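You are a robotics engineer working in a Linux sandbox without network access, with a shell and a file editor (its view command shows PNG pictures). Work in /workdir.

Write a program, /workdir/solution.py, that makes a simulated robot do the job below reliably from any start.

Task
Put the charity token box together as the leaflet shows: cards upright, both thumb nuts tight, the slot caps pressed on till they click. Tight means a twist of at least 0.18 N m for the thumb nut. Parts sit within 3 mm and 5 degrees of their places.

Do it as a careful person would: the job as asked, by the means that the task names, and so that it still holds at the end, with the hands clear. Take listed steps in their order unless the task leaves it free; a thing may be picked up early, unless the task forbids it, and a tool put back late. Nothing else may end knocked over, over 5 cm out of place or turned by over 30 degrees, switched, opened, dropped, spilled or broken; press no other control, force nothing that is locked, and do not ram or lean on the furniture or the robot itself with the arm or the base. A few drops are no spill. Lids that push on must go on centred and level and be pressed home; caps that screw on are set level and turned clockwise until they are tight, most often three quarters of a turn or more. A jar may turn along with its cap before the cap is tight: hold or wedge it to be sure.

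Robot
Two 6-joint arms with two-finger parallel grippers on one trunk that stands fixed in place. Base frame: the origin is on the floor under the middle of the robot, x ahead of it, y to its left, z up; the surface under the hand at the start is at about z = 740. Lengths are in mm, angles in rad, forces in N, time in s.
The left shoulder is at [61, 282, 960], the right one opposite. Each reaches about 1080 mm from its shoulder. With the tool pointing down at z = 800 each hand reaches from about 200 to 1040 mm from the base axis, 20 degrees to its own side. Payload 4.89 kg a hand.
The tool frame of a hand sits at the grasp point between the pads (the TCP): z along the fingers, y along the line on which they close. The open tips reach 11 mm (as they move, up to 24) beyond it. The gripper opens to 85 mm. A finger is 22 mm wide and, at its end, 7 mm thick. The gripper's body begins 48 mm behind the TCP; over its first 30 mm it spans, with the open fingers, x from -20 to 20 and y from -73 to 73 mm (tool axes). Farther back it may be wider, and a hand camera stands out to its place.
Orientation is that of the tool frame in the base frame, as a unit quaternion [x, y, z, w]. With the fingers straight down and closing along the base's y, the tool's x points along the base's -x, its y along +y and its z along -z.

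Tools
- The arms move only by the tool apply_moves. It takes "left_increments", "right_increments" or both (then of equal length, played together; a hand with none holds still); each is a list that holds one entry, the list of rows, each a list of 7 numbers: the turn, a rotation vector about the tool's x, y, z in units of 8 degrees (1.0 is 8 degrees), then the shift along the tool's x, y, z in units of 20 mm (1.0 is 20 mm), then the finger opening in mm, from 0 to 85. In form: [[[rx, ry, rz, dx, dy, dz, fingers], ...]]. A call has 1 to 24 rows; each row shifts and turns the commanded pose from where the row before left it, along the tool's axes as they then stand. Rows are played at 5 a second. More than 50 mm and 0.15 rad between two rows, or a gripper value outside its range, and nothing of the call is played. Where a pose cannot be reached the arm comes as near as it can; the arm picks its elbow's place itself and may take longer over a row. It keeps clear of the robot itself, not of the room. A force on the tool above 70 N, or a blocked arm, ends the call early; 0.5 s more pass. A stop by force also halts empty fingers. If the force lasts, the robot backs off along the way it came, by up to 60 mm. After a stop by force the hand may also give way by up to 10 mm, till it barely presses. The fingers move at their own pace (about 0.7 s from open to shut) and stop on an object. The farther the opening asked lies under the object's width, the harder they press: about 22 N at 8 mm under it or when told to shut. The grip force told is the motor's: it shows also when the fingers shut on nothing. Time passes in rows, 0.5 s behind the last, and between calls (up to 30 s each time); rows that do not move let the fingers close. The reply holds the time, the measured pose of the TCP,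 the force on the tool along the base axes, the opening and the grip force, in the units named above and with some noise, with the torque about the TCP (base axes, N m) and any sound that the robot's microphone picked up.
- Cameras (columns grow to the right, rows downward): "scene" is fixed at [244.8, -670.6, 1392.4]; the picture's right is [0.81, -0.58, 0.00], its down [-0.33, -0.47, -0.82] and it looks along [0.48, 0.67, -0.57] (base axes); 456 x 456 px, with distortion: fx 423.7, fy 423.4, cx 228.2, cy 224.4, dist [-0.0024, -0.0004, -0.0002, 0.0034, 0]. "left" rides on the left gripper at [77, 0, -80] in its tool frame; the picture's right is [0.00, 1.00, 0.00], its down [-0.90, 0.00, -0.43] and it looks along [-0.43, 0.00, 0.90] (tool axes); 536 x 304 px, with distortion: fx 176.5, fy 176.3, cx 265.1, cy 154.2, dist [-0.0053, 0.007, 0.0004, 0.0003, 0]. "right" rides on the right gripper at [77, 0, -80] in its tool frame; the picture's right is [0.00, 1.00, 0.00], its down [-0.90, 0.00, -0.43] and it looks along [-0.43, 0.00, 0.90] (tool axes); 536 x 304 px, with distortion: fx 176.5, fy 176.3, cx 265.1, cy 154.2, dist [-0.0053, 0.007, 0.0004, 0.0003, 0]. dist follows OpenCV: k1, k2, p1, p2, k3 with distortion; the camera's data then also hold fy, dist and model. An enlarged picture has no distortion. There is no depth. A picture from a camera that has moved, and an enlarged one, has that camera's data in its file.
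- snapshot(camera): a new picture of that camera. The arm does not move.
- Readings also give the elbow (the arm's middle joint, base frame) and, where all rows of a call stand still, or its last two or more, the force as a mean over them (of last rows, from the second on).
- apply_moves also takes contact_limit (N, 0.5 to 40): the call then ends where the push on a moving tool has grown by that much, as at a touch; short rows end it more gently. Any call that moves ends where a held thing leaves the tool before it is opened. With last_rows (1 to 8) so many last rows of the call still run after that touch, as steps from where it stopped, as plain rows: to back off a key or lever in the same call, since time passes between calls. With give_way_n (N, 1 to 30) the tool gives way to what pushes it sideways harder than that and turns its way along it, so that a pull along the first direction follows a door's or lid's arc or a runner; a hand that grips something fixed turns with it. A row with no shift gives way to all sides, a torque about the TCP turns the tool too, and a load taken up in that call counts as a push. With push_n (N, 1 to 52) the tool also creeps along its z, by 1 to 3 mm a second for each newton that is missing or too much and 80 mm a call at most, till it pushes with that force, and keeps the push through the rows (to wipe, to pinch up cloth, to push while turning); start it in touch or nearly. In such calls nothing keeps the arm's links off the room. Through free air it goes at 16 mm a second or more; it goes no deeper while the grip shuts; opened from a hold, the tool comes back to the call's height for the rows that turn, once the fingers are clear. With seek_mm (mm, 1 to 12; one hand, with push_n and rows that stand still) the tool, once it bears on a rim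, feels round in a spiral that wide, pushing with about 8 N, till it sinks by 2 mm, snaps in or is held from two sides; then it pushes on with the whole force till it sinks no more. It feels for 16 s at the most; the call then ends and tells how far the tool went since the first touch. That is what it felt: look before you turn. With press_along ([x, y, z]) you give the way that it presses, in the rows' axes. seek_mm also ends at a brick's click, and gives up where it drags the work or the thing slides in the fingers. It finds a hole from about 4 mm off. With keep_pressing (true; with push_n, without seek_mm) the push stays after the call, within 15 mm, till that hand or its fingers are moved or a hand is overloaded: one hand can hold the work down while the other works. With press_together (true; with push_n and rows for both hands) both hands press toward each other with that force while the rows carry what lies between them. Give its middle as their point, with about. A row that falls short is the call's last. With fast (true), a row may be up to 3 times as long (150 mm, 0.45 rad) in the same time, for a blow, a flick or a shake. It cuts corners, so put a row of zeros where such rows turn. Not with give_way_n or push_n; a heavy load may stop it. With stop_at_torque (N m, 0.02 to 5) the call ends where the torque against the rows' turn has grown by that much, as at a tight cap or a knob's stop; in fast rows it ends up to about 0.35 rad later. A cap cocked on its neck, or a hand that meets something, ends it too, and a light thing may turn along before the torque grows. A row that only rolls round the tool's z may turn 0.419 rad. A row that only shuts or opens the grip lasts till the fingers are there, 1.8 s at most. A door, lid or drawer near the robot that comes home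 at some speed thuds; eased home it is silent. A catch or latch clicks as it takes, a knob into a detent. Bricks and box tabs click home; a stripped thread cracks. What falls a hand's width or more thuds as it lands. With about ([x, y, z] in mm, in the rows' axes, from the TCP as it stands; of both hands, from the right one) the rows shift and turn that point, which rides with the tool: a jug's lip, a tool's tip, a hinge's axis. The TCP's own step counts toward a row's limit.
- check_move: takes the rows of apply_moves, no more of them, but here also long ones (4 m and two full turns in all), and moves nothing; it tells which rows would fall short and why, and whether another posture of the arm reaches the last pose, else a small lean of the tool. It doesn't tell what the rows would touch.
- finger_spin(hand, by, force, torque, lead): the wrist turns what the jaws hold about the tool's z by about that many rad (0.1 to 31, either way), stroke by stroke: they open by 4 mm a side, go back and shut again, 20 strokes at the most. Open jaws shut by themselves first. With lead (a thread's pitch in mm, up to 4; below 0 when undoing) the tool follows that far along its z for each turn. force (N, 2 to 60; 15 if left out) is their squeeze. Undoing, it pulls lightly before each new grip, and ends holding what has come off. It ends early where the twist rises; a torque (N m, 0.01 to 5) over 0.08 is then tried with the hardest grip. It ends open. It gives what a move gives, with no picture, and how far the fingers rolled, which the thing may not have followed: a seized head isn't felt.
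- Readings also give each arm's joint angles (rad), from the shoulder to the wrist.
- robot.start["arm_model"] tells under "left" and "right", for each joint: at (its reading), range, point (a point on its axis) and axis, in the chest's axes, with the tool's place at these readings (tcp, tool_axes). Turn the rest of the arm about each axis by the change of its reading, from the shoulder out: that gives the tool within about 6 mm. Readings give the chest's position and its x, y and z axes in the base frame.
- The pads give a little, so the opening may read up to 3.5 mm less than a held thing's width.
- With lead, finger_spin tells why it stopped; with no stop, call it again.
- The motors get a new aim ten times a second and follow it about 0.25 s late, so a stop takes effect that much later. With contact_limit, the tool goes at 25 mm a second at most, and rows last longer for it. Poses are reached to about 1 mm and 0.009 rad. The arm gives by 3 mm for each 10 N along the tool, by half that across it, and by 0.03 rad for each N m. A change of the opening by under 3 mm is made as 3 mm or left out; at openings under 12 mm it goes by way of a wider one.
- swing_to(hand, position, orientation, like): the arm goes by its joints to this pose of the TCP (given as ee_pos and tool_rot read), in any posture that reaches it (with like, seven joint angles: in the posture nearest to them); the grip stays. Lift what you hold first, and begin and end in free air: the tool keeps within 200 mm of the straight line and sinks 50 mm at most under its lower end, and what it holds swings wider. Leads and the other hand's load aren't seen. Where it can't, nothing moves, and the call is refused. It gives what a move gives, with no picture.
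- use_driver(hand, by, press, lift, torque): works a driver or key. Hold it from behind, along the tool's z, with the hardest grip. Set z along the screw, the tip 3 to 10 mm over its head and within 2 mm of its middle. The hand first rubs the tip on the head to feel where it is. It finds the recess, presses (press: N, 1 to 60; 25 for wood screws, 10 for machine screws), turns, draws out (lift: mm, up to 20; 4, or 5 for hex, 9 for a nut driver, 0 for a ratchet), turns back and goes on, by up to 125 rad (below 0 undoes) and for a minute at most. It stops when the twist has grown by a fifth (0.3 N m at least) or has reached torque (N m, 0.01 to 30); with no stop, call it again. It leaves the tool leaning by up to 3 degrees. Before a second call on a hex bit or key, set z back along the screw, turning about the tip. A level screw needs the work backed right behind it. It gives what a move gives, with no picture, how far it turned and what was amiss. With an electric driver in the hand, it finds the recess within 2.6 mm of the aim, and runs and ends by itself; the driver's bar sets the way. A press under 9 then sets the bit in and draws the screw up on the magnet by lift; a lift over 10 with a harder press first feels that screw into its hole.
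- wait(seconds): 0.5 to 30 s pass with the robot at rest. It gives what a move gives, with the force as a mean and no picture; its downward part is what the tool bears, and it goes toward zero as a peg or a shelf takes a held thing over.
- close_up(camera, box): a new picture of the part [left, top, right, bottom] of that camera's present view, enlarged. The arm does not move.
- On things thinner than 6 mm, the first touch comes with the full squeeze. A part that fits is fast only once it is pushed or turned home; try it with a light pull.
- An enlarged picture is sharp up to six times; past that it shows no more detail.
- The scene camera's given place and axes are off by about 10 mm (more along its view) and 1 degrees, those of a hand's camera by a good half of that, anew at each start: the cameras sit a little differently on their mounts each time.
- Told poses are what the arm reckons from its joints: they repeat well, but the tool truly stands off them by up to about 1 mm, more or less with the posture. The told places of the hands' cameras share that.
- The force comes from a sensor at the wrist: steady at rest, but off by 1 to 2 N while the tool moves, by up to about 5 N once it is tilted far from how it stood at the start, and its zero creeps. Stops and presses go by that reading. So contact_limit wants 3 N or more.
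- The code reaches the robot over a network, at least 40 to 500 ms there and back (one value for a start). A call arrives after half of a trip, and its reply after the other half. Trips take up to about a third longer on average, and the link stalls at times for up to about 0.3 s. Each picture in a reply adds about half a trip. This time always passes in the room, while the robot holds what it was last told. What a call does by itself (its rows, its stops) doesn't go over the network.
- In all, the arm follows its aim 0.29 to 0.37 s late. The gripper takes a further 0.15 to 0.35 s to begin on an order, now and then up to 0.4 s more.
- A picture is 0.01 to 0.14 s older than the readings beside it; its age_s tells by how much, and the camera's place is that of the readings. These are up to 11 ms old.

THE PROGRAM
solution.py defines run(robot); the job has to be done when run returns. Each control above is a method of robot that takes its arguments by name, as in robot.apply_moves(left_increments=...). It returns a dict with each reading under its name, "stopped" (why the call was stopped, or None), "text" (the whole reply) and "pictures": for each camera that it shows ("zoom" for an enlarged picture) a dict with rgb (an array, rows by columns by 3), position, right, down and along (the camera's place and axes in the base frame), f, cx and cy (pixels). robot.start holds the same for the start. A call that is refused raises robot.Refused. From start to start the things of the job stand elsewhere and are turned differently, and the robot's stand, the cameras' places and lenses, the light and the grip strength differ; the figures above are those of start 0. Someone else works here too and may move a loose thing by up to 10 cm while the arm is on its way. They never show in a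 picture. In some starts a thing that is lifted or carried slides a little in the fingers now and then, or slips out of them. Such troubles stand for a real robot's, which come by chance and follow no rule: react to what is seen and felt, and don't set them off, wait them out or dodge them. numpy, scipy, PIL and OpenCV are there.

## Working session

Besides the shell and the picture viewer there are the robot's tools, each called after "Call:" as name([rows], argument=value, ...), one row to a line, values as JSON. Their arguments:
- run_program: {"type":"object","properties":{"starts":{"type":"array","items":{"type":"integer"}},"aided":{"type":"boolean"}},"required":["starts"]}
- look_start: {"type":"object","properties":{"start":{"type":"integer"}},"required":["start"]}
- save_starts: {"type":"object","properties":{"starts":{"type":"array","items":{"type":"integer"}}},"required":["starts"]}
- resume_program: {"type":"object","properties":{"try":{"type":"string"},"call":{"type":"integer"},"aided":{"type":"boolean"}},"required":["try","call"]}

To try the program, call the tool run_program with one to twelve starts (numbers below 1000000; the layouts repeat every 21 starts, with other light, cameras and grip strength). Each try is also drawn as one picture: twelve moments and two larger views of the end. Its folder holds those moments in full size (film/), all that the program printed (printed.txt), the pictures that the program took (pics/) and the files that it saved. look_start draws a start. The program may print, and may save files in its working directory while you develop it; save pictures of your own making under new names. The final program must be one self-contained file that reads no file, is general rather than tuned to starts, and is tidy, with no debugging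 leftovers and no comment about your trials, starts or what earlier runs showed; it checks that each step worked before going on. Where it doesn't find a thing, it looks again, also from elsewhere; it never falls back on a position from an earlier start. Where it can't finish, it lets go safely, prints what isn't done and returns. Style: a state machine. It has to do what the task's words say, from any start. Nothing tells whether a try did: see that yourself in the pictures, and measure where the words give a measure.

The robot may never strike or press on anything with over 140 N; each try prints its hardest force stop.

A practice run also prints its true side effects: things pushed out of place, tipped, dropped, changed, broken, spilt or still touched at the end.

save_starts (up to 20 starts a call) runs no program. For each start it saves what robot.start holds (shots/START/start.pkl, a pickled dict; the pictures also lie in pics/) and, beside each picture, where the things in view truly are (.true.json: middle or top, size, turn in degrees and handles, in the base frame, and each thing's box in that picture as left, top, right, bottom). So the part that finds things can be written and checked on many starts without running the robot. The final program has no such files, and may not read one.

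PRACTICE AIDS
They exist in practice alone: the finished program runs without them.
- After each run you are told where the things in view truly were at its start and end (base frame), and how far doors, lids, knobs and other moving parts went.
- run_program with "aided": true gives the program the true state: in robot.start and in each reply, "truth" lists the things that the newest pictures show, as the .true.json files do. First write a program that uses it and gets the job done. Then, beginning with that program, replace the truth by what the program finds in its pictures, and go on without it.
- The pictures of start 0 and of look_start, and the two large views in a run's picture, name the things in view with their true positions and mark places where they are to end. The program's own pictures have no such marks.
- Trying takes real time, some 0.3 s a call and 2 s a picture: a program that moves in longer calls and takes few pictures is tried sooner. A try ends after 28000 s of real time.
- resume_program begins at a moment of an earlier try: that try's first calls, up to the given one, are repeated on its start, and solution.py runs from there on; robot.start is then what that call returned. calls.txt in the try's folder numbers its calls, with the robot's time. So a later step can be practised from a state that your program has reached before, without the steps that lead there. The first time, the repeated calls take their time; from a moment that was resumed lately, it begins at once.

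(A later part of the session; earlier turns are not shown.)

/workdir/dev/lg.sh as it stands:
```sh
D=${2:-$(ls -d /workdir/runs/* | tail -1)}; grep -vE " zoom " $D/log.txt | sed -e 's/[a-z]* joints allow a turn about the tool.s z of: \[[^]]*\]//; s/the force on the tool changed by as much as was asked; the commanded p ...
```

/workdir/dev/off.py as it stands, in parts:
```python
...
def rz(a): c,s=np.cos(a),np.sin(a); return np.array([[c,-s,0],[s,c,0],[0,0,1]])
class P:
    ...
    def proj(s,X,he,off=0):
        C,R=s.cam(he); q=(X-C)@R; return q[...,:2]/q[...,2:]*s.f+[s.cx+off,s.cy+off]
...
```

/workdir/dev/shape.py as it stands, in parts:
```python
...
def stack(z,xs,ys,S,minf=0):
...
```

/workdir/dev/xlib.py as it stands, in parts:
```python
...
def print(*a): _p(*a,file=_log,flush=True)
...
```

```bash
cd /workdir; sh dev/lg.sh "grip|TRUTH|TOUCH|SPIN|^P|^ "| sed "s/\['stopped', 'text', 'time_s', .*//"
```

```text
grip 44.9 0.1 [-0.5, -0.8, -1.1] 
grip 27.9 20.5 [-0.6, -1.2, -0.7] 
TRUTH [('thumb nut', [134.9, 17.1, 118.5], -51.0, 0, {}), ('thumb nut', [-135.1, 16.9, 118.5], 82.0, 0, {}), ('token box base', [-0.3, -0.5, 51.5], -89.0, 0, {})]
P 38.4 [-1.2, -0.6, 0.1] [0.18, -0.04, 0.14] 21.0 None
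P 36.4 [-0.5, -0.8, -0.6] [0.0, -0.16, 0.09] 21.1 None
P 34.4 [-0.7, -0.9, -0.1] [0.15, -0.06, 0.13] 21.1 None
P 32.0 [-0.2, -1.2, -0.4] [0.26, 0.04, 0.0] 20.6 None
P 30.1 [-0.3, -0.9, 0.0] [0.22, 0.07, 0.0] 20.5 None
P 28.0 [-1.5, -0.8, 0.5] [0.14, -0.05, 0.06] 20.7 None
TRUTH [('thumb nut', [134.9, 17.1, 118.5], -51.0, 0, {}), ('thumb nut', [-135.1, 16.9, 118.5], 82.0, 0, {}), ('token box base', [-0.3, -0.5, 51.5], -89.0, 0, {})]
P 25.9 [-0.1, -0.9, -0.7] [0.19, 0.0, -0.07] 20.7 None
P 23.9 [-1.2, -0.9, 0.4] [0.23, -0.05, -0.06] 20.8 None
P 22.1 [1.7, 0.3, -0.3] [0.27, -0.07, 0.11] 21.0 None
P 20.4 [0.2, -2.3, -0.5] [0.35, 0.01, 0.11] 20.6 None
P 18.6 [-0.7, -1.4, 0.0] [0.08, -0.09, 0.13] 20.6 None
P 16.4 [-0.8, -1.5, -0.4] [0.39, -0.13, 0.2] 21.3 None
TRUTH [('thumb nut', [134.9, 17.1, 118.5], -53.0, 0, {}), ('thumb nut', [-135.1, 16.9, 118.5], 82.0, 0, {}), ('token box base', [-0.3, -0.5, 51.5], -89.0, 0, {})]
P 14.5 [-1.0, -1.5, -0.7] [0.27, -0.12, 0.17] 20.6 None
P 12.2 [-0.5, -1.2, -0.6] [0.28, -0.13, 0.19] 21.4 None
P 10.4 [-0.7, -1.5, -0.3] [0.23, -0.04, 0.15] 20.5 None
P 8.4 [0.1, -4.0, -0.5] [0.27, -0.13, 0.14] 21.0 None
P 6.3 [-0.1, -1.2, -0.5] [0.03, -0.09, 0.17] 21.2 None
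P 4.5 [-1.4, -1.8, -0.4] [0.14, -0.15, 0.14] 20.7 None
TRUTH [('thumb nut', [134.9, 17.1, 118.5], -54.0, 0, {}), ('thumb nut', [-135.1, 17.9, 118.5], 82.0, 0, {}), ('token box base', [-0.3, -0.5, 51.5], -89.0, 0, {})]
P 2.3 [-0.7, -0.7, -0.6] [0.17, -0.12, 0.15] 20.4 None
P 0.3 [0.5, -3.5, -0.5] [0.21, -0.15, 0.16] 20.9 None
P -1.7 [-0.2, -1.3, -0.3] [0.05, -0.15, 0.08] 21.3 None
P -3.6 [0.1, -3.7, -0.7] [0.26, -0.15, 0.11] 21.0 None
P -5.6 [-0.5, -1.4, -0.6] [0.32, -0.09, 0.0] 20.6 None
P -7.9 [-0.8, -1.2, -0.2] [0.03, -0.1, 0.03] 20.7 None
TRUTH [('thumb nut', [134.9, 17.1, 118.5], -54.0, 0, {}), ('thumb nut', [-135.1, 17.9, 118.5], 82.0, 0, {}), ('token box base', [-0.3, -0.5, 51.5], -89.0, 0, {})]
grip 44.9 0.1 [-0.7, -0.8, -0.3] 
TRUTH [('thumb nut', [134.9, 17.1, 118.5], -54.0, 0, {}), ('thumb nut', [-135.1, 17.9, 118.5], 82.0, 0, {}), ('token box base', [-0.3, -0.5, 51.5], -89.0, 0, {})]
SPIN 692.2 [810.3, -168.5, 897.0] [0.176, 0.984, -0.001, 0.002] 42.0 [-0.5, -1.1, -0.3] [0.14, -0.07, -0.01] fingers rolled: 0.14 | strokes: 2 | stopped: the twist at the wrist rose to the torque asked for 
TRUTH [('thumb nut', [134.9, 17.1, 118.5], -54.0, 0, {}), ('thumb nut', [-135.1, 17.9, 118.5], 82.0, 0, {}), ('token box base', [-0.3, -0.5, 51.5], -89.0, 0, {})]
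SPIN 712.3 [809.6, -168.3, 897.5] [0.585, 0.811, -0.001, 0.005] 41.1 [-0.4, -1.2, -1.0] [0.18, -0.07, 0.0] fingers rolled: 3.002 | strokes: 3 
TRUTH [('thumb nut', [134.9, 17.1, 118.5], -55.0, 0, {}), ('thumb nut', [-135.1, 17.9, 118.5], 82.0, 0, {}), ('token box base', [-0.3, -0.5, 51.5], -89.0, 0, {})]
SPIN 730.8 [810.0, -168.1, 897.4] [0.878, 0.479, -0.003, 0.003] 42.5 [-0.7, -0.8, -0.7] [0.11, -0.09, 0.0] fingers rolled: 3.002 | strokes: 2 
TRUTH [('thumb nut', [134.9, 17.1, 118.5], -55.0, 0, {}), ('thumb nut', [-135.1, 17.9, 118.5], 82.0, 0, {}), ('token box base', [-0.3, -0.5, 51.5], -89.0, 0, {})]
```

```bash
cd /workdir; df -h . | tail -1; cat > dev/shape3.py <<'E'
import sys; sys.path.insert(0,'dev')
from off import *
import pickle
R=pickle.load(open('dev/ba.pkl','rb'))
def rect(f,he,c,yaw,z,xs,ys,S):
    p=P(f)
    gx,gy=np.meshgrid(np.arange(xs[0],xs[1],1/S),np.arange(ys[1],ys[0],-1/S))
    X=np.stack([gx,gy,0*gx],-1)@rz(np.radians(yaw)).T+[c[0],c[1],z]; uv=p.proj(X,he,-.5).astype(np.float32)
    im=cv2.remap(p.rgb,uv[...,0],uv[...,1],cv2.INTER_CUBIC)
    for v in range(xs[0],xs[1],5): im[:(14 if v%10==0 else 6),int((v-xs[0])*S)]=[255,0,255]
    for v in range(ys[1],ys[0],-5): im[int((ys[1]-v)*S),:(14 if v%10==0 else 6)]=[255,0,255]
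    return im
L=R['runs/008_start1']['left'][0][:6]; Rr=R['runs/008_start1']['right'][0][:6]; d='runs/005_start1/pics/'
a=rect(d+'035_zoom.png',L,(868,246),-5,752,(-160,160),(-40,40),5)
b=rect(d+'036_zoom.png',L,(868,246),-5,752,(-160,0),(-40,40),5)
c=rect(d+'016_zoom.png',Rr,(774,-331),-4,759,(-40,40),(-40,40),5)
e=rect(d+'018_zoom.png',Rr,(691,-341),0,757,(-20,20),(-20,20),10)
f=rect(d+'020_zoom.png',Rr,(691,-341),0,757,(-20,20),(-20,20),10)
g=rect(d+'040_zoom.png',L,(819,375),0,842.6,(-40,40),(-40,40),5)
h=cv2.resize(P(sorted(glob.glob('runs/003_start8/pics/004_zoom.png'))[0]).rgb[110:190,150:230],(400,400),interpolation=cv2.INTER_CUBIC)
i=cv2.resize(P('runs/003_start8/pics/004_zoom.png').rgb[190:290,260:360],(400,400),interpolation=cv2.INTER_CUBIC)
Image.fromarray(np.vstack([a,np.hstack([b,c,e]),np.hstack([f,g,h,i])])).save('view/a.png')
import itertools
for s in range(40):
    if s==20: continue
    for c in('scene','left','right'):
        for t in json.load(open(f'shots/{s}/pics/000_{c}.true.json'))['things']:
            if 'leaf' in t['name'] and s<20: print(s,t['centre'],t['size'],t['yaw'],t['tilt'])
E
python3 dev/shape3.py | sort -un
```

```text
/dev/vda        252G  1.6G   80G   2% /
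```

View /workdir/view/a.png

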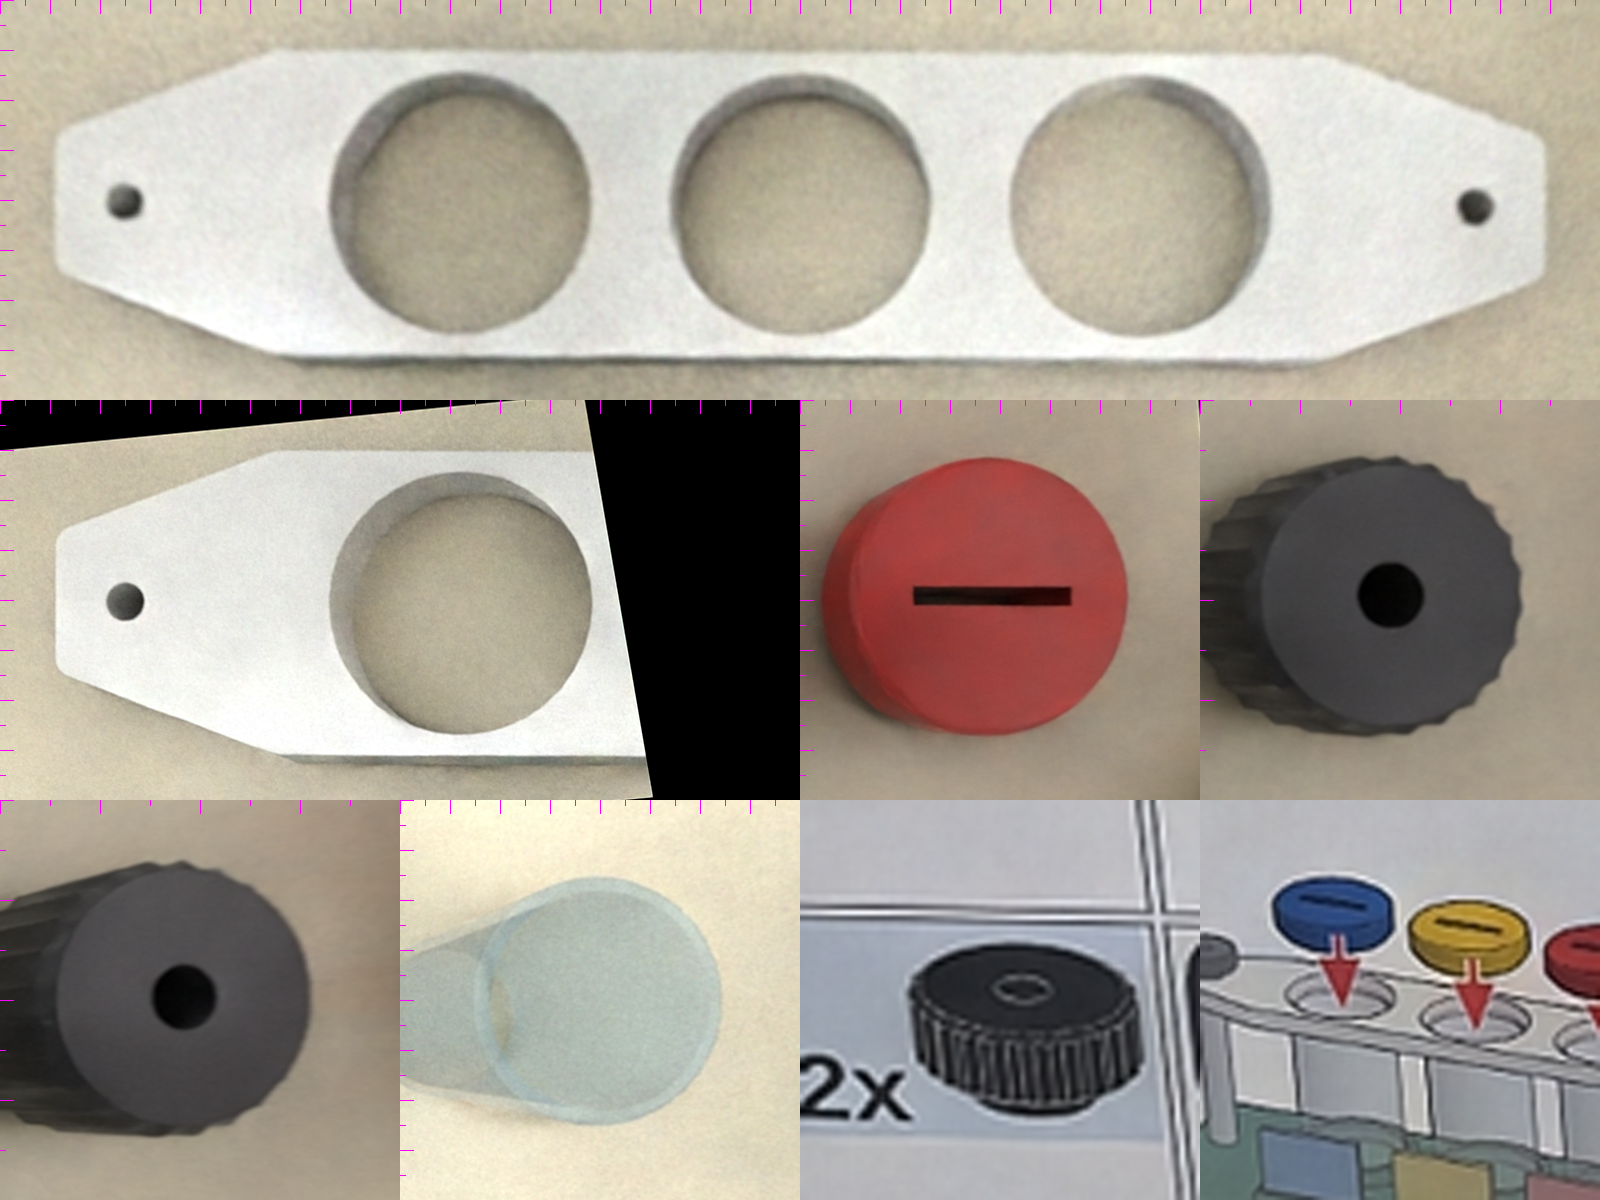

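```bash
cd /workdir; ls; ls dev runs; cat dev/xlib.py; cat dev/off.py
```

```text
dev
pics
runs
shots
solution.py
start0
view
dev:
ba.pkl
ba.py
lg.sh
mont.py
off.py
rect.py
shape.py
shape2.py
shape3.py
tab.py
tab.txt
tab2.py
x1.py
x2.py
x3.py
x4.py
x5.py
x6.py
xlib.py

runs:
002_start1
003_start8
005_start1
006_start1
007_start1
007_start4
007_start8
008_start1
008_start4
008_start8
009_start4
010_start4
011_start4
012_start4
import numpy as np, json, pickle, cv2
from scipy.spatial.transform import Rotation as Rot
np.set_printoptions(precision=2,suppress=True,linewidth=160)
_log=open('log.txt','w'); _p=print
def print(*a): _p(*a,file=_log,flush=True)
DOWN=np.diag([-1.,1,-1])
def rz(a): return Rot.from_euler('z',a).as_matrix()
def ry(a): return Rot.from_euler('y',a).as_matrix()
def rx(a): return Rot.from_euler('x',a).as_matrix()
def tool(yaw=0,lean=0): return rz(np.radians(yaw))@ry(-np.radians(lean))@DOWN
class X:
    def __init__(s,robot):
        s.r=robot; s.last=robot.start; s.open={h:robot.start[h+'_opening'] for h in('left','right')}; s.n=0; s.truth=robot.start.get('truth')
    def pose(s,h): return np.array(s.last[h+'_ee_pos']),Rot.from_quat(s.last[h+'_tool_rot']).as_matrix()
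    def call(s,name,**k):
        r=getattr(s.r,name)(**k); s.n+=1
        if 'left_ee_pos' in r: s.last=r
        if r.get('truth'): s.truth=r['truth']
        return r
    def rows(s,h,p,R,op,step=45):
        p0,R0=s.pose(h); rv=Rot.from_matrix(R0.T@R).as_rotvec()
        n=int(max(1,np.ceil(np.linalg.norm(p-p0)/step),np.ceil(np.linalg.norm(rv)/0.14)))
        rows=[];Rc=R0
        for i in range(n):
            d=Rc.T@(p-p0)/n
            rows.append([*(rv/n/np.radians(8)),*(d/20),op]); Rc=Rc@Rot.from_rotvec(rv/n).as_matrix()
        return [[float(v) for v in r] for r in rows]
    def go(s,h,p=None,R=None,op=None,step=45,v=False,**k):
        p0,R0=s.pose(h)
        p=p0 if p is None else np.array(p,float); R=R0 if R is None else R
        if op is not None: s.open[h]=op
        rows=s.rows(h,p,R,min(85,s.open[h]),step)
        for i in range(0,len(rows),24):
            r=s.call('apply_moves',**{h+'_increments':[rows[i:i+24]]},**k)
            if r['stopped']: break
        p1,R1=s.pose(h)
        print(s.n,'go',h,p,'err',p1-p,np.degrees(Rot.from_matrix(R1@R.T).as_rotvec()),'op',r[h+'_opening'],'F',r[h+'_force'],'stop',r['stopped'],'t',r['time_s'])
        if v or r['stopped']: print('   ',s.extra(r))
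        return r
    def extra(s,r):
        return ' | '.join(l for l in r['text'].split('\n') if not any(l.startswith(k) for k in('time_s','left_','right_','chest')))
    def snap(s,c):
        r=s.call('snapshot',camera=c); s.pic=r['pictures'][c]; return s.pic
    def zoom(s,c,P,half,pic=None):
        if c=='scene': pic=s.r.start['pictures']['scene']; C=pic['position']; Rc=np.array([pic['right'],pic['down'],pic['along']])
        else:
            pic=s.r.start['pictures'][c]; p,R=s.pose(c); C=p+R@[77,0,-80]; Rc=np.array([[0,1,0],[-.9026,0,-.4305],[-.4305,0,.9026]])@R.T
        q=Rc@(np.array(P)-C); u=pic['cx']+pic['f']*q[0]/q[2]; v=pic['cy']+pic['f']*q[1]/q[2]; hv=pic['f']*half/q[2]
        H,W=pic['rgb'].shape[:2]; hu=hv*W/H
        box=[int(max(0,u-hu)),int(max(0,v-hv)),int(min(W,u+hu)),int(min(H,v+hv))]
        if box[2]-box[0]<10 or box[3]-box[1]<10: return None
        r=s.call('close_up',camera=c,box=box); z=r['pictures']['zoom']
        print(s.n,'zoom',c,box,z['rgb'].shape,z['f'],z['cx'],z['cy'])
        return z
    def things(s,name): return [t for t in s.truth if name in t['name']]
def reach(h,p,R):
    s=1 if h=='left' else -1
    z=R[:,2]; p5=np.array(p)-242*z; d=p5[:2]-[60,420*s]; r=np.linalg.norm(d)
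    a=np.arctan2(d[1],d[0])+s*np.arcsin(132/r); lat=np.array([-np.sin(a),np.cos(a),0])
    w=np.cross(z,lat); w/=np.linalg.norm(w); p4=p5-100*w+s*132*lat
    return np.linalg.norm(p4-[60,420*s,960])
def viewpose(h,P,yaw,dist,extra=0):
    "camera looks at P from dist; leans outward as little as reach allows"
    s=1 if h=='left' else -1
    az=np.arctan2(P[1]-420*s,P[0]-60)
    for lean in range(extra,70,3):
        R=rz(az)@ry(-np.radians(lean))@rz(-az)@tool(yaw)
        look=R@np.array([-.2,0,.98]); p=np.array(P)-look*dist-R@[77,0,-80]
        if reach(h,p,R)<805: return p,R
import numpy as np, json, glob, cv2, os
from PIL import Image
from scipy.spatial.transform import Rotation as Rot
from scipy import ndimage as ndi
np.set_printoptions(precision=2,suppress=True,linewidth=170)
def rz(a): c,s=np.cos(a),np.sin(a); return np.array([[c,-s,0],[s,c,0],[0,0,1]])
class P:
    def __init__(s,f):
        s.file=f; d=json.load(open(f[:-4]+'.json')); s.rgb=np.array(Image.open(f).convert('RGB'))
        s.C=np.array(d['position']); R=np.array([d['right'],d['down'],d['along']]).T; u,_,v=np.linalg.svd(R); s.R=u@v
        s.f,s.cx,s.cy=d['f'],d['cx'],d['cy']; s.d=d
    def cam(s,he): return s.C+s.R@he[:3], s.R@Rot.from_rotvec(he[3:6]/1000).as_matrix()
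    def proj(s,X,he,off=0):
        C,R=s.cam(he); q=(X-C)@R; return q[...,:2]/q[...,2:]*s.f+[s.cx+off,s.cy+off]
    def back(s,uv,z,he):
        C,R=s.cam(he); d=np.c_[(uv-[s.cx,s.cy])/s.f,np.ones(len(uv))]@R.T; return C+d*((z-C[2])/d[:,2])[:,None]
def green(rgb):
    a=cv2.GaussianBlur(rgb.astype(np.float32),(0,0),0.8); return (a[...,1]-a[...,0])/(a[...,1]+a[...,0]+10)
def search(img,uv,n,k,sign=-1):
    "img HxW; strongest step along n"
    s=np.arange(-k-1,k+1.01,0.5); t=np.c_[-n[:,1],n[:,0]]
    pr=0
    for a in(-1,0,1):
        q=uv[:,None]+s[None,:,None]*n[:,None]+a*t[:,None]
        pr=pr+cv2.remap(img,q[...,0].astype(np.float32),q[...,1].astype(np.float32),cv2.INTER_LINEAR,borderMode=cv2.BORDER_REPLICATE)/3
    g=ndi.gaussian_filter1d(pr,1.5,axis=1,order=1)*2
    g=np.abs(g) if sign==0 else g*sign
    i=np.argmax(g[:,2:-2],1)+2; r=np.arange(len(i)); a,b,c=g[r,i-1],g[r,i],g[r,i+1]
    ok=(b>=a)&(b>=c)&(uv[:,0]>3)&(uv[:,1]>3)&(uv[:,0]<img.shape[1]-4)&(uv[:,1]<img.shape[0]-4)
    return s[i]+0.25*(a-c)/np.minimum(a-2*b+c,-1e-9),b*ok
```

```bash
cd /workdir; cat dev/ba.py; cat dev/tab2.py; python3 dev/tab2.py | head -80
```

```text
import sys; sys.path.insert(0,'dev')
from off import *
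from scipy.optimize import least_squares
import pickle
def outline(L,W):
    xy=[];n=[]
    for s in(-1,1):
        for x in np.linspace(-.485,.485,60): xy.append([x*L,s*W/2]); n.append([0,s])
        for y in np.linspace(-.46,.46,24): xy.append([s*L/2,y*W]); n.append([s,0])
    return np.array(xy),np.array(n,float)
def run(d,truth):
    files=sorted(glob.glob(d+'/pics/*zoom.png')); lines=[l for l in open(d+'/log.txt') if ' zoom ' in l]
    out={}
    for h in('left','right'):
        pics=[P(f) for f,l in zip(files,lines) if l.split()[2]==h]
        allp=pics; pics=[p for p in pics if p.f<560]
        for p in pics: p.g=green(p.rgb); p.l=p.rgb.astype(np.float32).mean(2)
        x=np.r_[np.zeros(6),truth[0],truth[1],740,np.radians(truth[2])*1000,300,120,12,0,0]
        def model(x,p,vis=None):
            xy,n=outline(x[10],x[11]); R=rz(x[9]/1000); X=np.c_[xy,np.zeros(len(xy))]@R.T+x[6:9]; N=np.c_[n,np.zeros(len(n))]@R.T
            if vis is None: vis=((p.cam(x[:6])[0]-X)*N).sum(1)>0
            X[:,2]+=np.where(vis,0,x[12]); return X,N,vis
        for k in(16,16,10,5,3,3,3):
            obs=[]
            for p in pics:
                X,N,vis=model(x,p); uv=p.proj(X,x[:6],x[14]); t=p.proj(X+np.cross(N,[0,0,1]),x[:6],x[14])-uv; n=np.c_[-t[:,1],t[:,0]]; n/=np.linalg.norm(n,axis=1)[:,None]
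                n*=np.sign(((p.proj(X+N,x[:6],x[14])-uv)*n).sum(1))[:,None]
                e,s=search(p.g,uv,n,k); ok=s>0.03
                if k<5:
                    e2,s2=search(p.l,uv,n,k,1); ok&=(s2>8)&(abs(e2-e)<2); e=e2
                obs.append((vis,uv+e[:,None]*n,n,ok))
            def res(x,split=False):
                r=[(((p.proj(model(x,p,v)[0],x[:6],x[14])-q)*n).sum(1)+x[13])[ok] for p,(v,q,n,ok) in zip(pics,obs)]
                if split: return r
                return np.r_[np.concatenate(r),(x[10:12]-[300,120])*(3 if k<5 else 30),(x[12:]-[12,0,0])*(.1 if k<5 else 30),(x[8]-740)*.1]
            x=least_squares(res,x,loss='soft_l1',f_scale=.5).x
        print(d,h,'he',x[:6],'pose',x[6:9],np.degrees(x[9]/1000).round(2),'shape',x[10:])
        print('   rms',np.array([np.sqrt(np.mean(np.clip(r,-2,2)**2)) for r in res(x,True)]),[len(r) for r in res(x,True)])
        out[h]=(x,[p.file for p in allp])
    return out
R={}
for d,t in(('runs/008_start1',(819,48,-97)),('runs/008_start8',(856,95,-93)),('runs/008_start4',(790,-33,-89))): R[d]=run(d,t)
pickle.dump(R,open('dev/ba.pkl','wb'))
import pickle,json,glob,numpy as np
from PIL import Image, ImageDraw
for s in range(20):
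    th={}
    for ss in (s,s+21):
      for c in ['scene','left','right']:
        for t in json.load(open(f'shots/{ss}/pics/000_{c}.true.json'))['things']:
            th[(t['name'],tuple(t['centre']))]=t
    out=[]
    for k in sorted(th):
        t=th[k]; x,y,_=t['centre']; d=min(np.hypot(x-60,y-420),np.hypot(x-60,y+420))
        n=t['name'].replace('token ','').replace('cause ','').replace('slot ','').replace('thumb ','').replace('box ','').replace('top ','').replace('yellow ','Y').replace('blue ','B').replace('red ','R').replace('card rack','rack')
        if n in('Rcard','Ycard','rack'): continue
        out.append(f"{n}({x:.0f},{y:.0f}{','+str(int(t['yaw'])) if n in('Bcard','base','plate') else ''}){'*%d'%d if d>900 else ''}")
    print(s,' '.join(out))
ims=[Image.fromarray(pickle.load(open(f'shots/{s}/start.pkl','rb'))['pictures']['scene']['rgb']) for s in list(range(12,20))+[21,22,23,24]]
M=Image.new('RGB',(456*4,456*3))
for i,im in enumerate(ims): M.paste(im,(i%4*456,i//4*456))
M.save(f'view/scenes1.png')
0 Bcard(950,-248,28)*906 Bcap(725,-210) Rcap(769,-434) nut(691,-64) nut(842,-332) base(797,7,-90) tube(716,369) tube(791,441) tube(913,356) plate(773,216,-3) Ycap(933,-121)*922
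1 Bcard(842,-199,-10) Bcap(921,-262) Rcap(774,-331) nut(634,-202) nut(691,-341) base(819,48,-97) tube(819,375) tube(1006,352)*948 tube(1065,437)*1005 plate(868,246,-5) Ycap(860,-395)
2 Bcard(917,-129,-21)*905 Bcap(909,-310) Rcap(808,-130) nut(703,-212) nut(935,-10)*966 base(797,115,-84) tube(639,517) tube(800,422) tube(857,510) plate(754,312,7) Ycap(684,75)
3 Bcard(846,-315,-35) Bcap(954,-113)*945 Rcap(721,-346) nut(640,-390) nut(700,-215) base(826,-34,-92) tube(761,257) tube(790,352) tube(931,276) plate(803,171,0) Ycap(696,-130)
4 Bcard(912,-317,-7) Bcap(815,-324) Rcap(821,-431) nut(668,-41) nut(911,-476) base(790,-33,-89) tube(648,85) tube(689,266) tube(797,236) plate(918,73,-81)*925 Ycap(655,-358)
5 Bcard(859,-71,2) Bcap(780,-239) Rcap(981,102)*974 nut(767,-5) nut(961,302)*908 base(831,208,-85) tube(696,596) tube(942,530) tube(956,370) plate(688,341,91) Ycap(1039,-167)*1011
6 Bcard(863,-187,-1) Bcap(715,-236) Rcap(850,-357) nut(642,-274) nut(925,-61)*936 base(793,44,-92) tube(610,330) tube(713,407) tube(805,309) plate(943,140,-77)*926 Ycap(709,-331)
7 Bcard(825,-302,-26) Bcap(696,-509) Rcap(1012,-38)*1025 nut(695,-126) nut(933,-175)*906 base(836,-60,-96) tube(710,25) tube(814,390) tube(1045,290)*993 plate(843,192,-1) Ycap(900,-528)
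8 Bcard(892,-200,18) Bcard(892,-199,18) Bcap(730,-264) Rcap(693,-133) nut(991,-61)*997 nut(1034,106)*1023 base(856,95,-93) tube(783,412) tube(901,452) tube(1061,413)*1001 tube(1061,414)*1001 plate(866,303,1) plate(866,304,1) Ycap(904,-349)
9 Bcard(831,-261,-34) Bcap(804,-415) Rcap(995,-174)*966 nut(763,-67) nut(912,-310) tube(834,293) tube(869,423) tube(1004,31)*1021 plate(903,181,-2) Ycap(720,-299)
10 Bcard(825,-77,21) Bcap(928,93)*927 Rcap(963,-174)*935 nut(674,-94) nut(988,-30)*1006 base(785,161,-88) tube(653,468) tube(714,586) tube(963,465)*904 plate(865,387,2) Ycap(638,125)
11 Bcard(833,-213,-14) Bcap(962,-331)*906 Bcap(963,-330)*907 Rcap(710,-222) nut(673,175) nut(963,-46)*977 base(815,25,-90) tube(698,311) tube(719,406) tube(719,407) tube(857,435) tube(858,435) plate(859,229,1) Ycap(811,-466) Ycap(811,-465)
12 Bcard(752,-255,17) Bcap(927,-424) Rcap(607,-301) nut(626,-80) nut(897,-111) base(789,-15,-97) tube(672,76) tube(868,242) tube(927,124)*916 plate(672,288,98) Ycap(614,-173)
13 Bcard(890,-172,6) Bcap(659,-56) Rcap(863,-299) nut(635,-145) nut(950,-64)*958 base(775,85,-89) tube(621,369) tube(630,208) tube(731,466) plate(838,337,-7) Ycap(779,-351)
14 Bcard(830,-193,-10) Bcap(703,-319) Rcap(648,-29) nut(730,-260) nut(731,-260) nut(912,84)*915 base(794,54,-96) tube(749,413) tube(791,498) tube(991,467)*932 tube(992,467)*933 plate(884,277,-15) Ycap(919,-112)*912
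15 Bcard(918,-288,3) Bcap(764,-449) Rcap(760,15) nut(710,-235) nut(746,-182) tube(835,309) tube(870,399) tube(1056,397)*996 plate(886,205,1) Ycap(834,-235)
16 Bcard(828,-223,9) Bcap(750,-324) Rcap(1005,-289)*954 nut(682,-330) nut(685,-165) base(786,11,-87) tube(646,159) tube(690,372) tube(738,289) plate(952,154,100)*930 Ycap(671,-461)
17 Bcard(780,-281,2) Bcap(688,-120) Rcap(987,-168)*960 nut(641,-334) nut(972,23)*994 base(826,18,-95) tube(709,101) tube(922,332) tube(1093,248)*1047 plate(845,223,-5) Ycap(872,-243)
18 Bcard(790,-255,6) Bcap(806,-446) Rcap(685,-25) nut(708,-102) nut(1005,-178)*975 base(821,-27,-89) tube(778,434) tube(1000,-50)*1010 tube(1019,243)*975 plate(797,219,10) Ycap(920,-307)
19 Bcard(938,-193,-8)*906 Bcap(796,-328) Rcap(676,-174) nut(638,-252) nut(706,19) base(820,59,-96) tube(714,419) tube(723,252) tube(902,307) plate(1008,157,-101)*983 Ycap(850,-206)
```

View /workdir/start0/pics/000_scene.png

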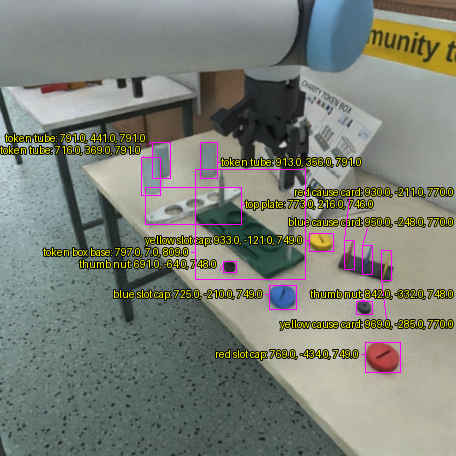

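```bash
cd /workdir; cat dev/x5.py; cat dev/x6.py; ls view; cat shots/0/pics/000_left.true.json | head -60; cat dev/mont.py
```

```text
def run(robot):
    x=X(robot); x.r.start['pictures']={'left':dict(f=176.5,cx=265.1,cy=154.2,rgb=np.zeros((304,536,3)))}; x.r.start['pictures']['right']=x.r.start['pictures']['left']
    B=np.array([790.5,-33.3,757.5]); by=-89.4; RB=rz(np.radians(by))
    at=lambda a,b,z: B+RB@[a,b,z]
    home={'left':[550,420,1000],'right':[550,-420,1000]}
    def fine(h,p,R,**k):
        x.go(h,p,R,**k); x.go(h,p,R,**k)
    def grip(h,op):
        x.open[h]=op; r=x.call('apply_moves',**{h+'_increments':[[[0,0,0,0,0,0,op]]]}); print('grip',r[h+'_opening'],r[h+'_grip_force'],r[h+'_force'],x.extra(r))
    def tr(n):
        x.snap('scene'); print('TRUTH',[(t['name'],(RB.T@(np.array(t['centre'])-B)).round(1).tolist(),t['yaw'],t['tilt'],{k:v for k,v in t.items() if k not in('name','centre','yaw','tilt','size','foot_top_z')}) for t in x.truth if n in t['name'] or 'base' in t['name']])
    def show(h,r): print('SPIN',r['time_s'],r[h+'_ee_pos'],r[h+'_tool_rot'],r[h+'_opening'],r[h+'_force'],r[h+'_torque'],x.extra(r),[k for k in r if not k.startswith(('left','right','chest'))])
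    for h,c,sx in(('right',[911,-476,748],135),('left',[668,-41,748],-135)):
        R=tool(0); c=np.array(c)
        x.go(h,[c[0],c[1],930],R,op=50); fine(h,[c[0],c[1],810],R); x.zoom(h,c,30); x.go(h,[c[0],c[1],769],R,contact_limit=6); grip(h,15)
        x.go(h,[c[0],c[1],950],R); p=at(sx,18,121.5+29)
        x.go(h,p+[0,0,42],R); fine(h,p+[0,0,12],R); x.snap(h); x.zoom(h,p-[0,0,20],30)
        x.go(h,p-[0,0,10],R,step=2,contact_limit=5,v=True); tr('nut')
        for i in range(4):
            r=x.call('finger_spin',hand=h,by=25,force=15,torque=0.25,lead=1.0); show(h,r); tr('nut')
            if 'twist' in x.extra(r) and i>0: break
        x.open[h]=45; x.go(h,p+[0,0,40]); x.zoom(h,p-[0,0,20],30); x.go(h,home[h],tool())
    h='right'
    for c,yaw,sx in(([821,-431,749],7,68),([655,-358,749],-92,0)):
        R=tool(yaw); c=np.array(c)
        x.go(h,[c[0],c[1],930],R,op=80); fine(h,[c[0],c[1],810],R); x.zoom(h,c,45); x.go(h,[c[0],c[1],768],R,contact_limit=6); grip(h,45)
        x.go(h,[c[0],c[1],940],R); p=at(sx,18,110.5+28); R=tool(by)
        x.go(h,p+[0,0,42],R); fine(h,p+[0,0,12],R); x.snap(h); x.zoom(h,p-[0,0,20],45)
        x.go(h,p-[0,0,15],R,step=2,contact_limit=6,v=True); tr('cap')
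        x.go(h,p-[0,0,25],R,step=2,contact_limit=30,v=True); tr('cap')
        grip(h,70); x.go(h,p+[0,0,40]); x.zoom(h,p-[0,0,20],45); tr('cap')
def run(robot):
    x=X(robot); x.r.start['pictures']={'left':dict(f=176.5,cx=265.1,cy=154.2,rgb=np.zeros((304,536,3)))}; x.r.start['pictures']['right']=x.r.start['pictures']['left']
    B=np.array([790.5,-33.3,757.5]); by=-89.4; RB=rz(np.radians(by))
    at=lambda a,b,z: B+RB@[a,b,z]
    home={'left':[550,420,1000],'right':[550,-420,1000]}
    def fine(h,p,R,**k):
        x.go(h,p,R,**k); x.go(h,p,R,**k)
    def grip(h,op):
        x.open[h]=op; r=x.call('apply_moves',**{h+'_increments':[[[0,0,0,0,0,0,op]]]}); print('grip',r[h+'_opening'],r[h+'_grip_force'],r[h+'_force'],x.extra(r))
    def tr(n):
        x.snap('scene'); print('TRUTH',[(t['name'],(RB.T@(np.array(t['centre'])-B)).round(1).tolist(),t['yaw'],t['tilt'],{k:v for k,v in t.items() if k not in('name','centre','yaw','tilt','size','foot_top_z')}) for t in x.truth if n in t['name'] or 'base' in t['name']])
    def show(h,r): print('SPIN',r['time_s'],r[h+'_ee_pos'],r[h+'_tool_rot'],r[h+'_opening'],r[h+'_force'],r[h+'_torque'],x.extra(r),[k for k in r if not k.startswith(('left','right','chest'))])

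    h='right'; R=tool(40)
    grip(h,45)
    p=at(135,18,110.5+29)
    x.go(h,p+[0,0,30],R); fine(h,p,R); grip(h,0); tr('nut')
    for i in range(24):
        r=x.call('apply_moves',right_increments=[[[0,0,.25,0,0,0,0]]]); r=x.call('wait',seconds=.5)
        q=x.pose(h)[1]; print('P',round(np.degrees(np.arctan2(-q[1,0],-q[0,0])),1),r['right_force'],r['right_torque'],r['right_grip_force'],r.get('heard'))
        if i%6==5: tr('nut')
    grip(h,45); tr('nut')
    for t in(.3,.4,.6):
        r=x.call('finger_spin',hand=h,by=3,force=15,torque=t,lead=1.0); show(h,r); tr('nut')
a.png
b.png
scenes0.png
scenes1.png
{"time_s": 0.0, "things": [{"name": "token tube", "centre": [716.0, 369.0, 791.0], "size": [50.0, 50.0, 103.0], "yaw": 16.0, "tilt": 0, "foot_top_z": [740.0, 843.0], "box": [288, 128, 319, 164]}, {"name": "token tube", "centre": [913.0, 356.0, 791.0], "size": [50.0, 50.0, 103.0], "yaw": -124.0, "tilt": 0, "foot_top_z": [740.0, 843.0], "box": [280, 193, 304, 232]}, {"name": "token tube", "centre": [791.0, 441.0, 791.0], "size": [50.0, 50.0, 103.0], "yaw": -11.0, "tilt": 0, "foot_top_z": [740.0, 843.0], "box": [313, 154, 347, 193]}, {"name": "top plate", "centre": [773.0, 216.0, 746.0], "size": [298.0, 61.0, 12.0], "yaw": -3.0, "tilt": 0, "foot_top_z": [740.0, 752.0], "box": [226, 99, 251, 204]}, {"name": "blue cause card", "centre": [950.0, -248.0, 770.0], "size": [50.0, 4.0, 50.0], "yaw": 28.0, "tilt": 0, "foot_top_z": [745.0, 795.0], "box": [69, 204, 93, 229]}, {"name": "yellow cause card", "centre": [969.0, -285.0, 770.0], "size": [50.0, 4.0, 50.0], "yaw": 28.0, "tilt": 0, "foot_top_z": [745.0, 795.0], "box": [59, 209, 82, 234]}, {"name": "red cause card", "centre": [930.0, -211.0, 770.0], "size": [50.0, 4.0, 50.0], "yaw": 28.0, "tilt": 0, "foot_top_z": [745.0, 795.0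], "box": [80, 199, 109, 223]}, {"name": "thumb nut", "centre": [842.0, -332.0, 748.0], "size": [28.0, 27.0, 17.0], "yaw": -1.0, "tilt": 0, "foot_top_z": [740.0, 757.0], "box": [36, 177, 52, 188]}, {"name": "thumb nut", "centre": [691.0, -64.0, 748.0], "size": [28.0, 27.0, 17.0], "yaw": -151.0, "tilt": 0, "foot_top_z": [740.0, 757.0], "box": [115, 124, 131, 136]}, {"name": "blue slot cap", "centre": [725.0, -210.0, 749.0], "size": [57.0, 57.0, 19.0], "yaw": 37.0, "tilt": 0, "foot_top_z": [740.0, 759.0], "box": [53, 132, 84, 154]}, {"name": "yellow slot cap", "centre": [933.0, -121.0, 749.0], "size": [57.0, 57.0, 19.0], "yaw": 63.0, "tilt": 0, "foot_top_z": [740.0, 759.0], "box": [120, 198, 142, 215]}, {"name": "red slot cap", "centre": [769.0, -434.0, 749.0], "size": [57.0, 57.0, 19.0], "yaw": -8.0, "tilt": 0, "foot_top_z": [740.0, 759.0], "box": [-13, 149, 5, 170]}, {"name": "token box base", "centre": [797.0, 7.0, 809.0], "size": [300.0, 120.0, 139.0], "yaw": -90.0, "tilt": 0, "foot_top_z": [740.0, 879.0], "box": [66, 145, 221, 206]}]}import sys
from PIL import Image, ImageDraw
def mont(files,out,cols=3,scale=1.0):
    ims=[Image.open(f).convert('RGB') for f in files]
    ims=[im.resize((int(im.width*scale),int(im.height*scale)),Image.LANCZOS) for im in ims]
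    w=max(i.width for i in ims);h=max(i.height for i in ims)
    M=Image.new('RGB',(w*cols,h*((len(ims)+cols-1)//cols)))
    for i,im in enumerate(ims):
        ImageDraw.Draw(im).text((3,3),files[i].split('/')[-1],fill=(255,0,255))
        M.paste(im,(i%cols*w,i//cols*h))
    M.save(out)
if __name__=='__main__':
    mont(sys.argv[4:],sys.argv[1],int(sys.argv[2]),float(sys.argv[3]))
```

```bash
cd /workdir; python3 dev/mont.py view/a.png 2 1.5 shots/0/pics/000_left.png shots/0/pics/000_right.png shots/7/pics/000_left.png shots/7/pics/000_right.png shots/33/pics/000_left.png shots/33/pics/000_right.png; ls runs/005_start1/pics | grep png | tr '\n' ' '; python3 dev/mont.py view/b.png 4 0.9 $(ls runs/005_start1/pics/*zoom.png | head -20)
```

```text
000_left.png 000_right.png 000_scene.png 004_right.png 006_zoom.png 008_zoom.png 012_zoom.png 016_zoom.png 018_zoom.png 020_zoom.png 025_left.png 026_zoom.png 027_zoom.png 028_zoom.png 030_zoom.png 035_zoom.png 036_zoom.png 039_left.png 040_zoom.png 045_zoom.png 047_zoom.png 050_zoom.png 051_left.png 
```

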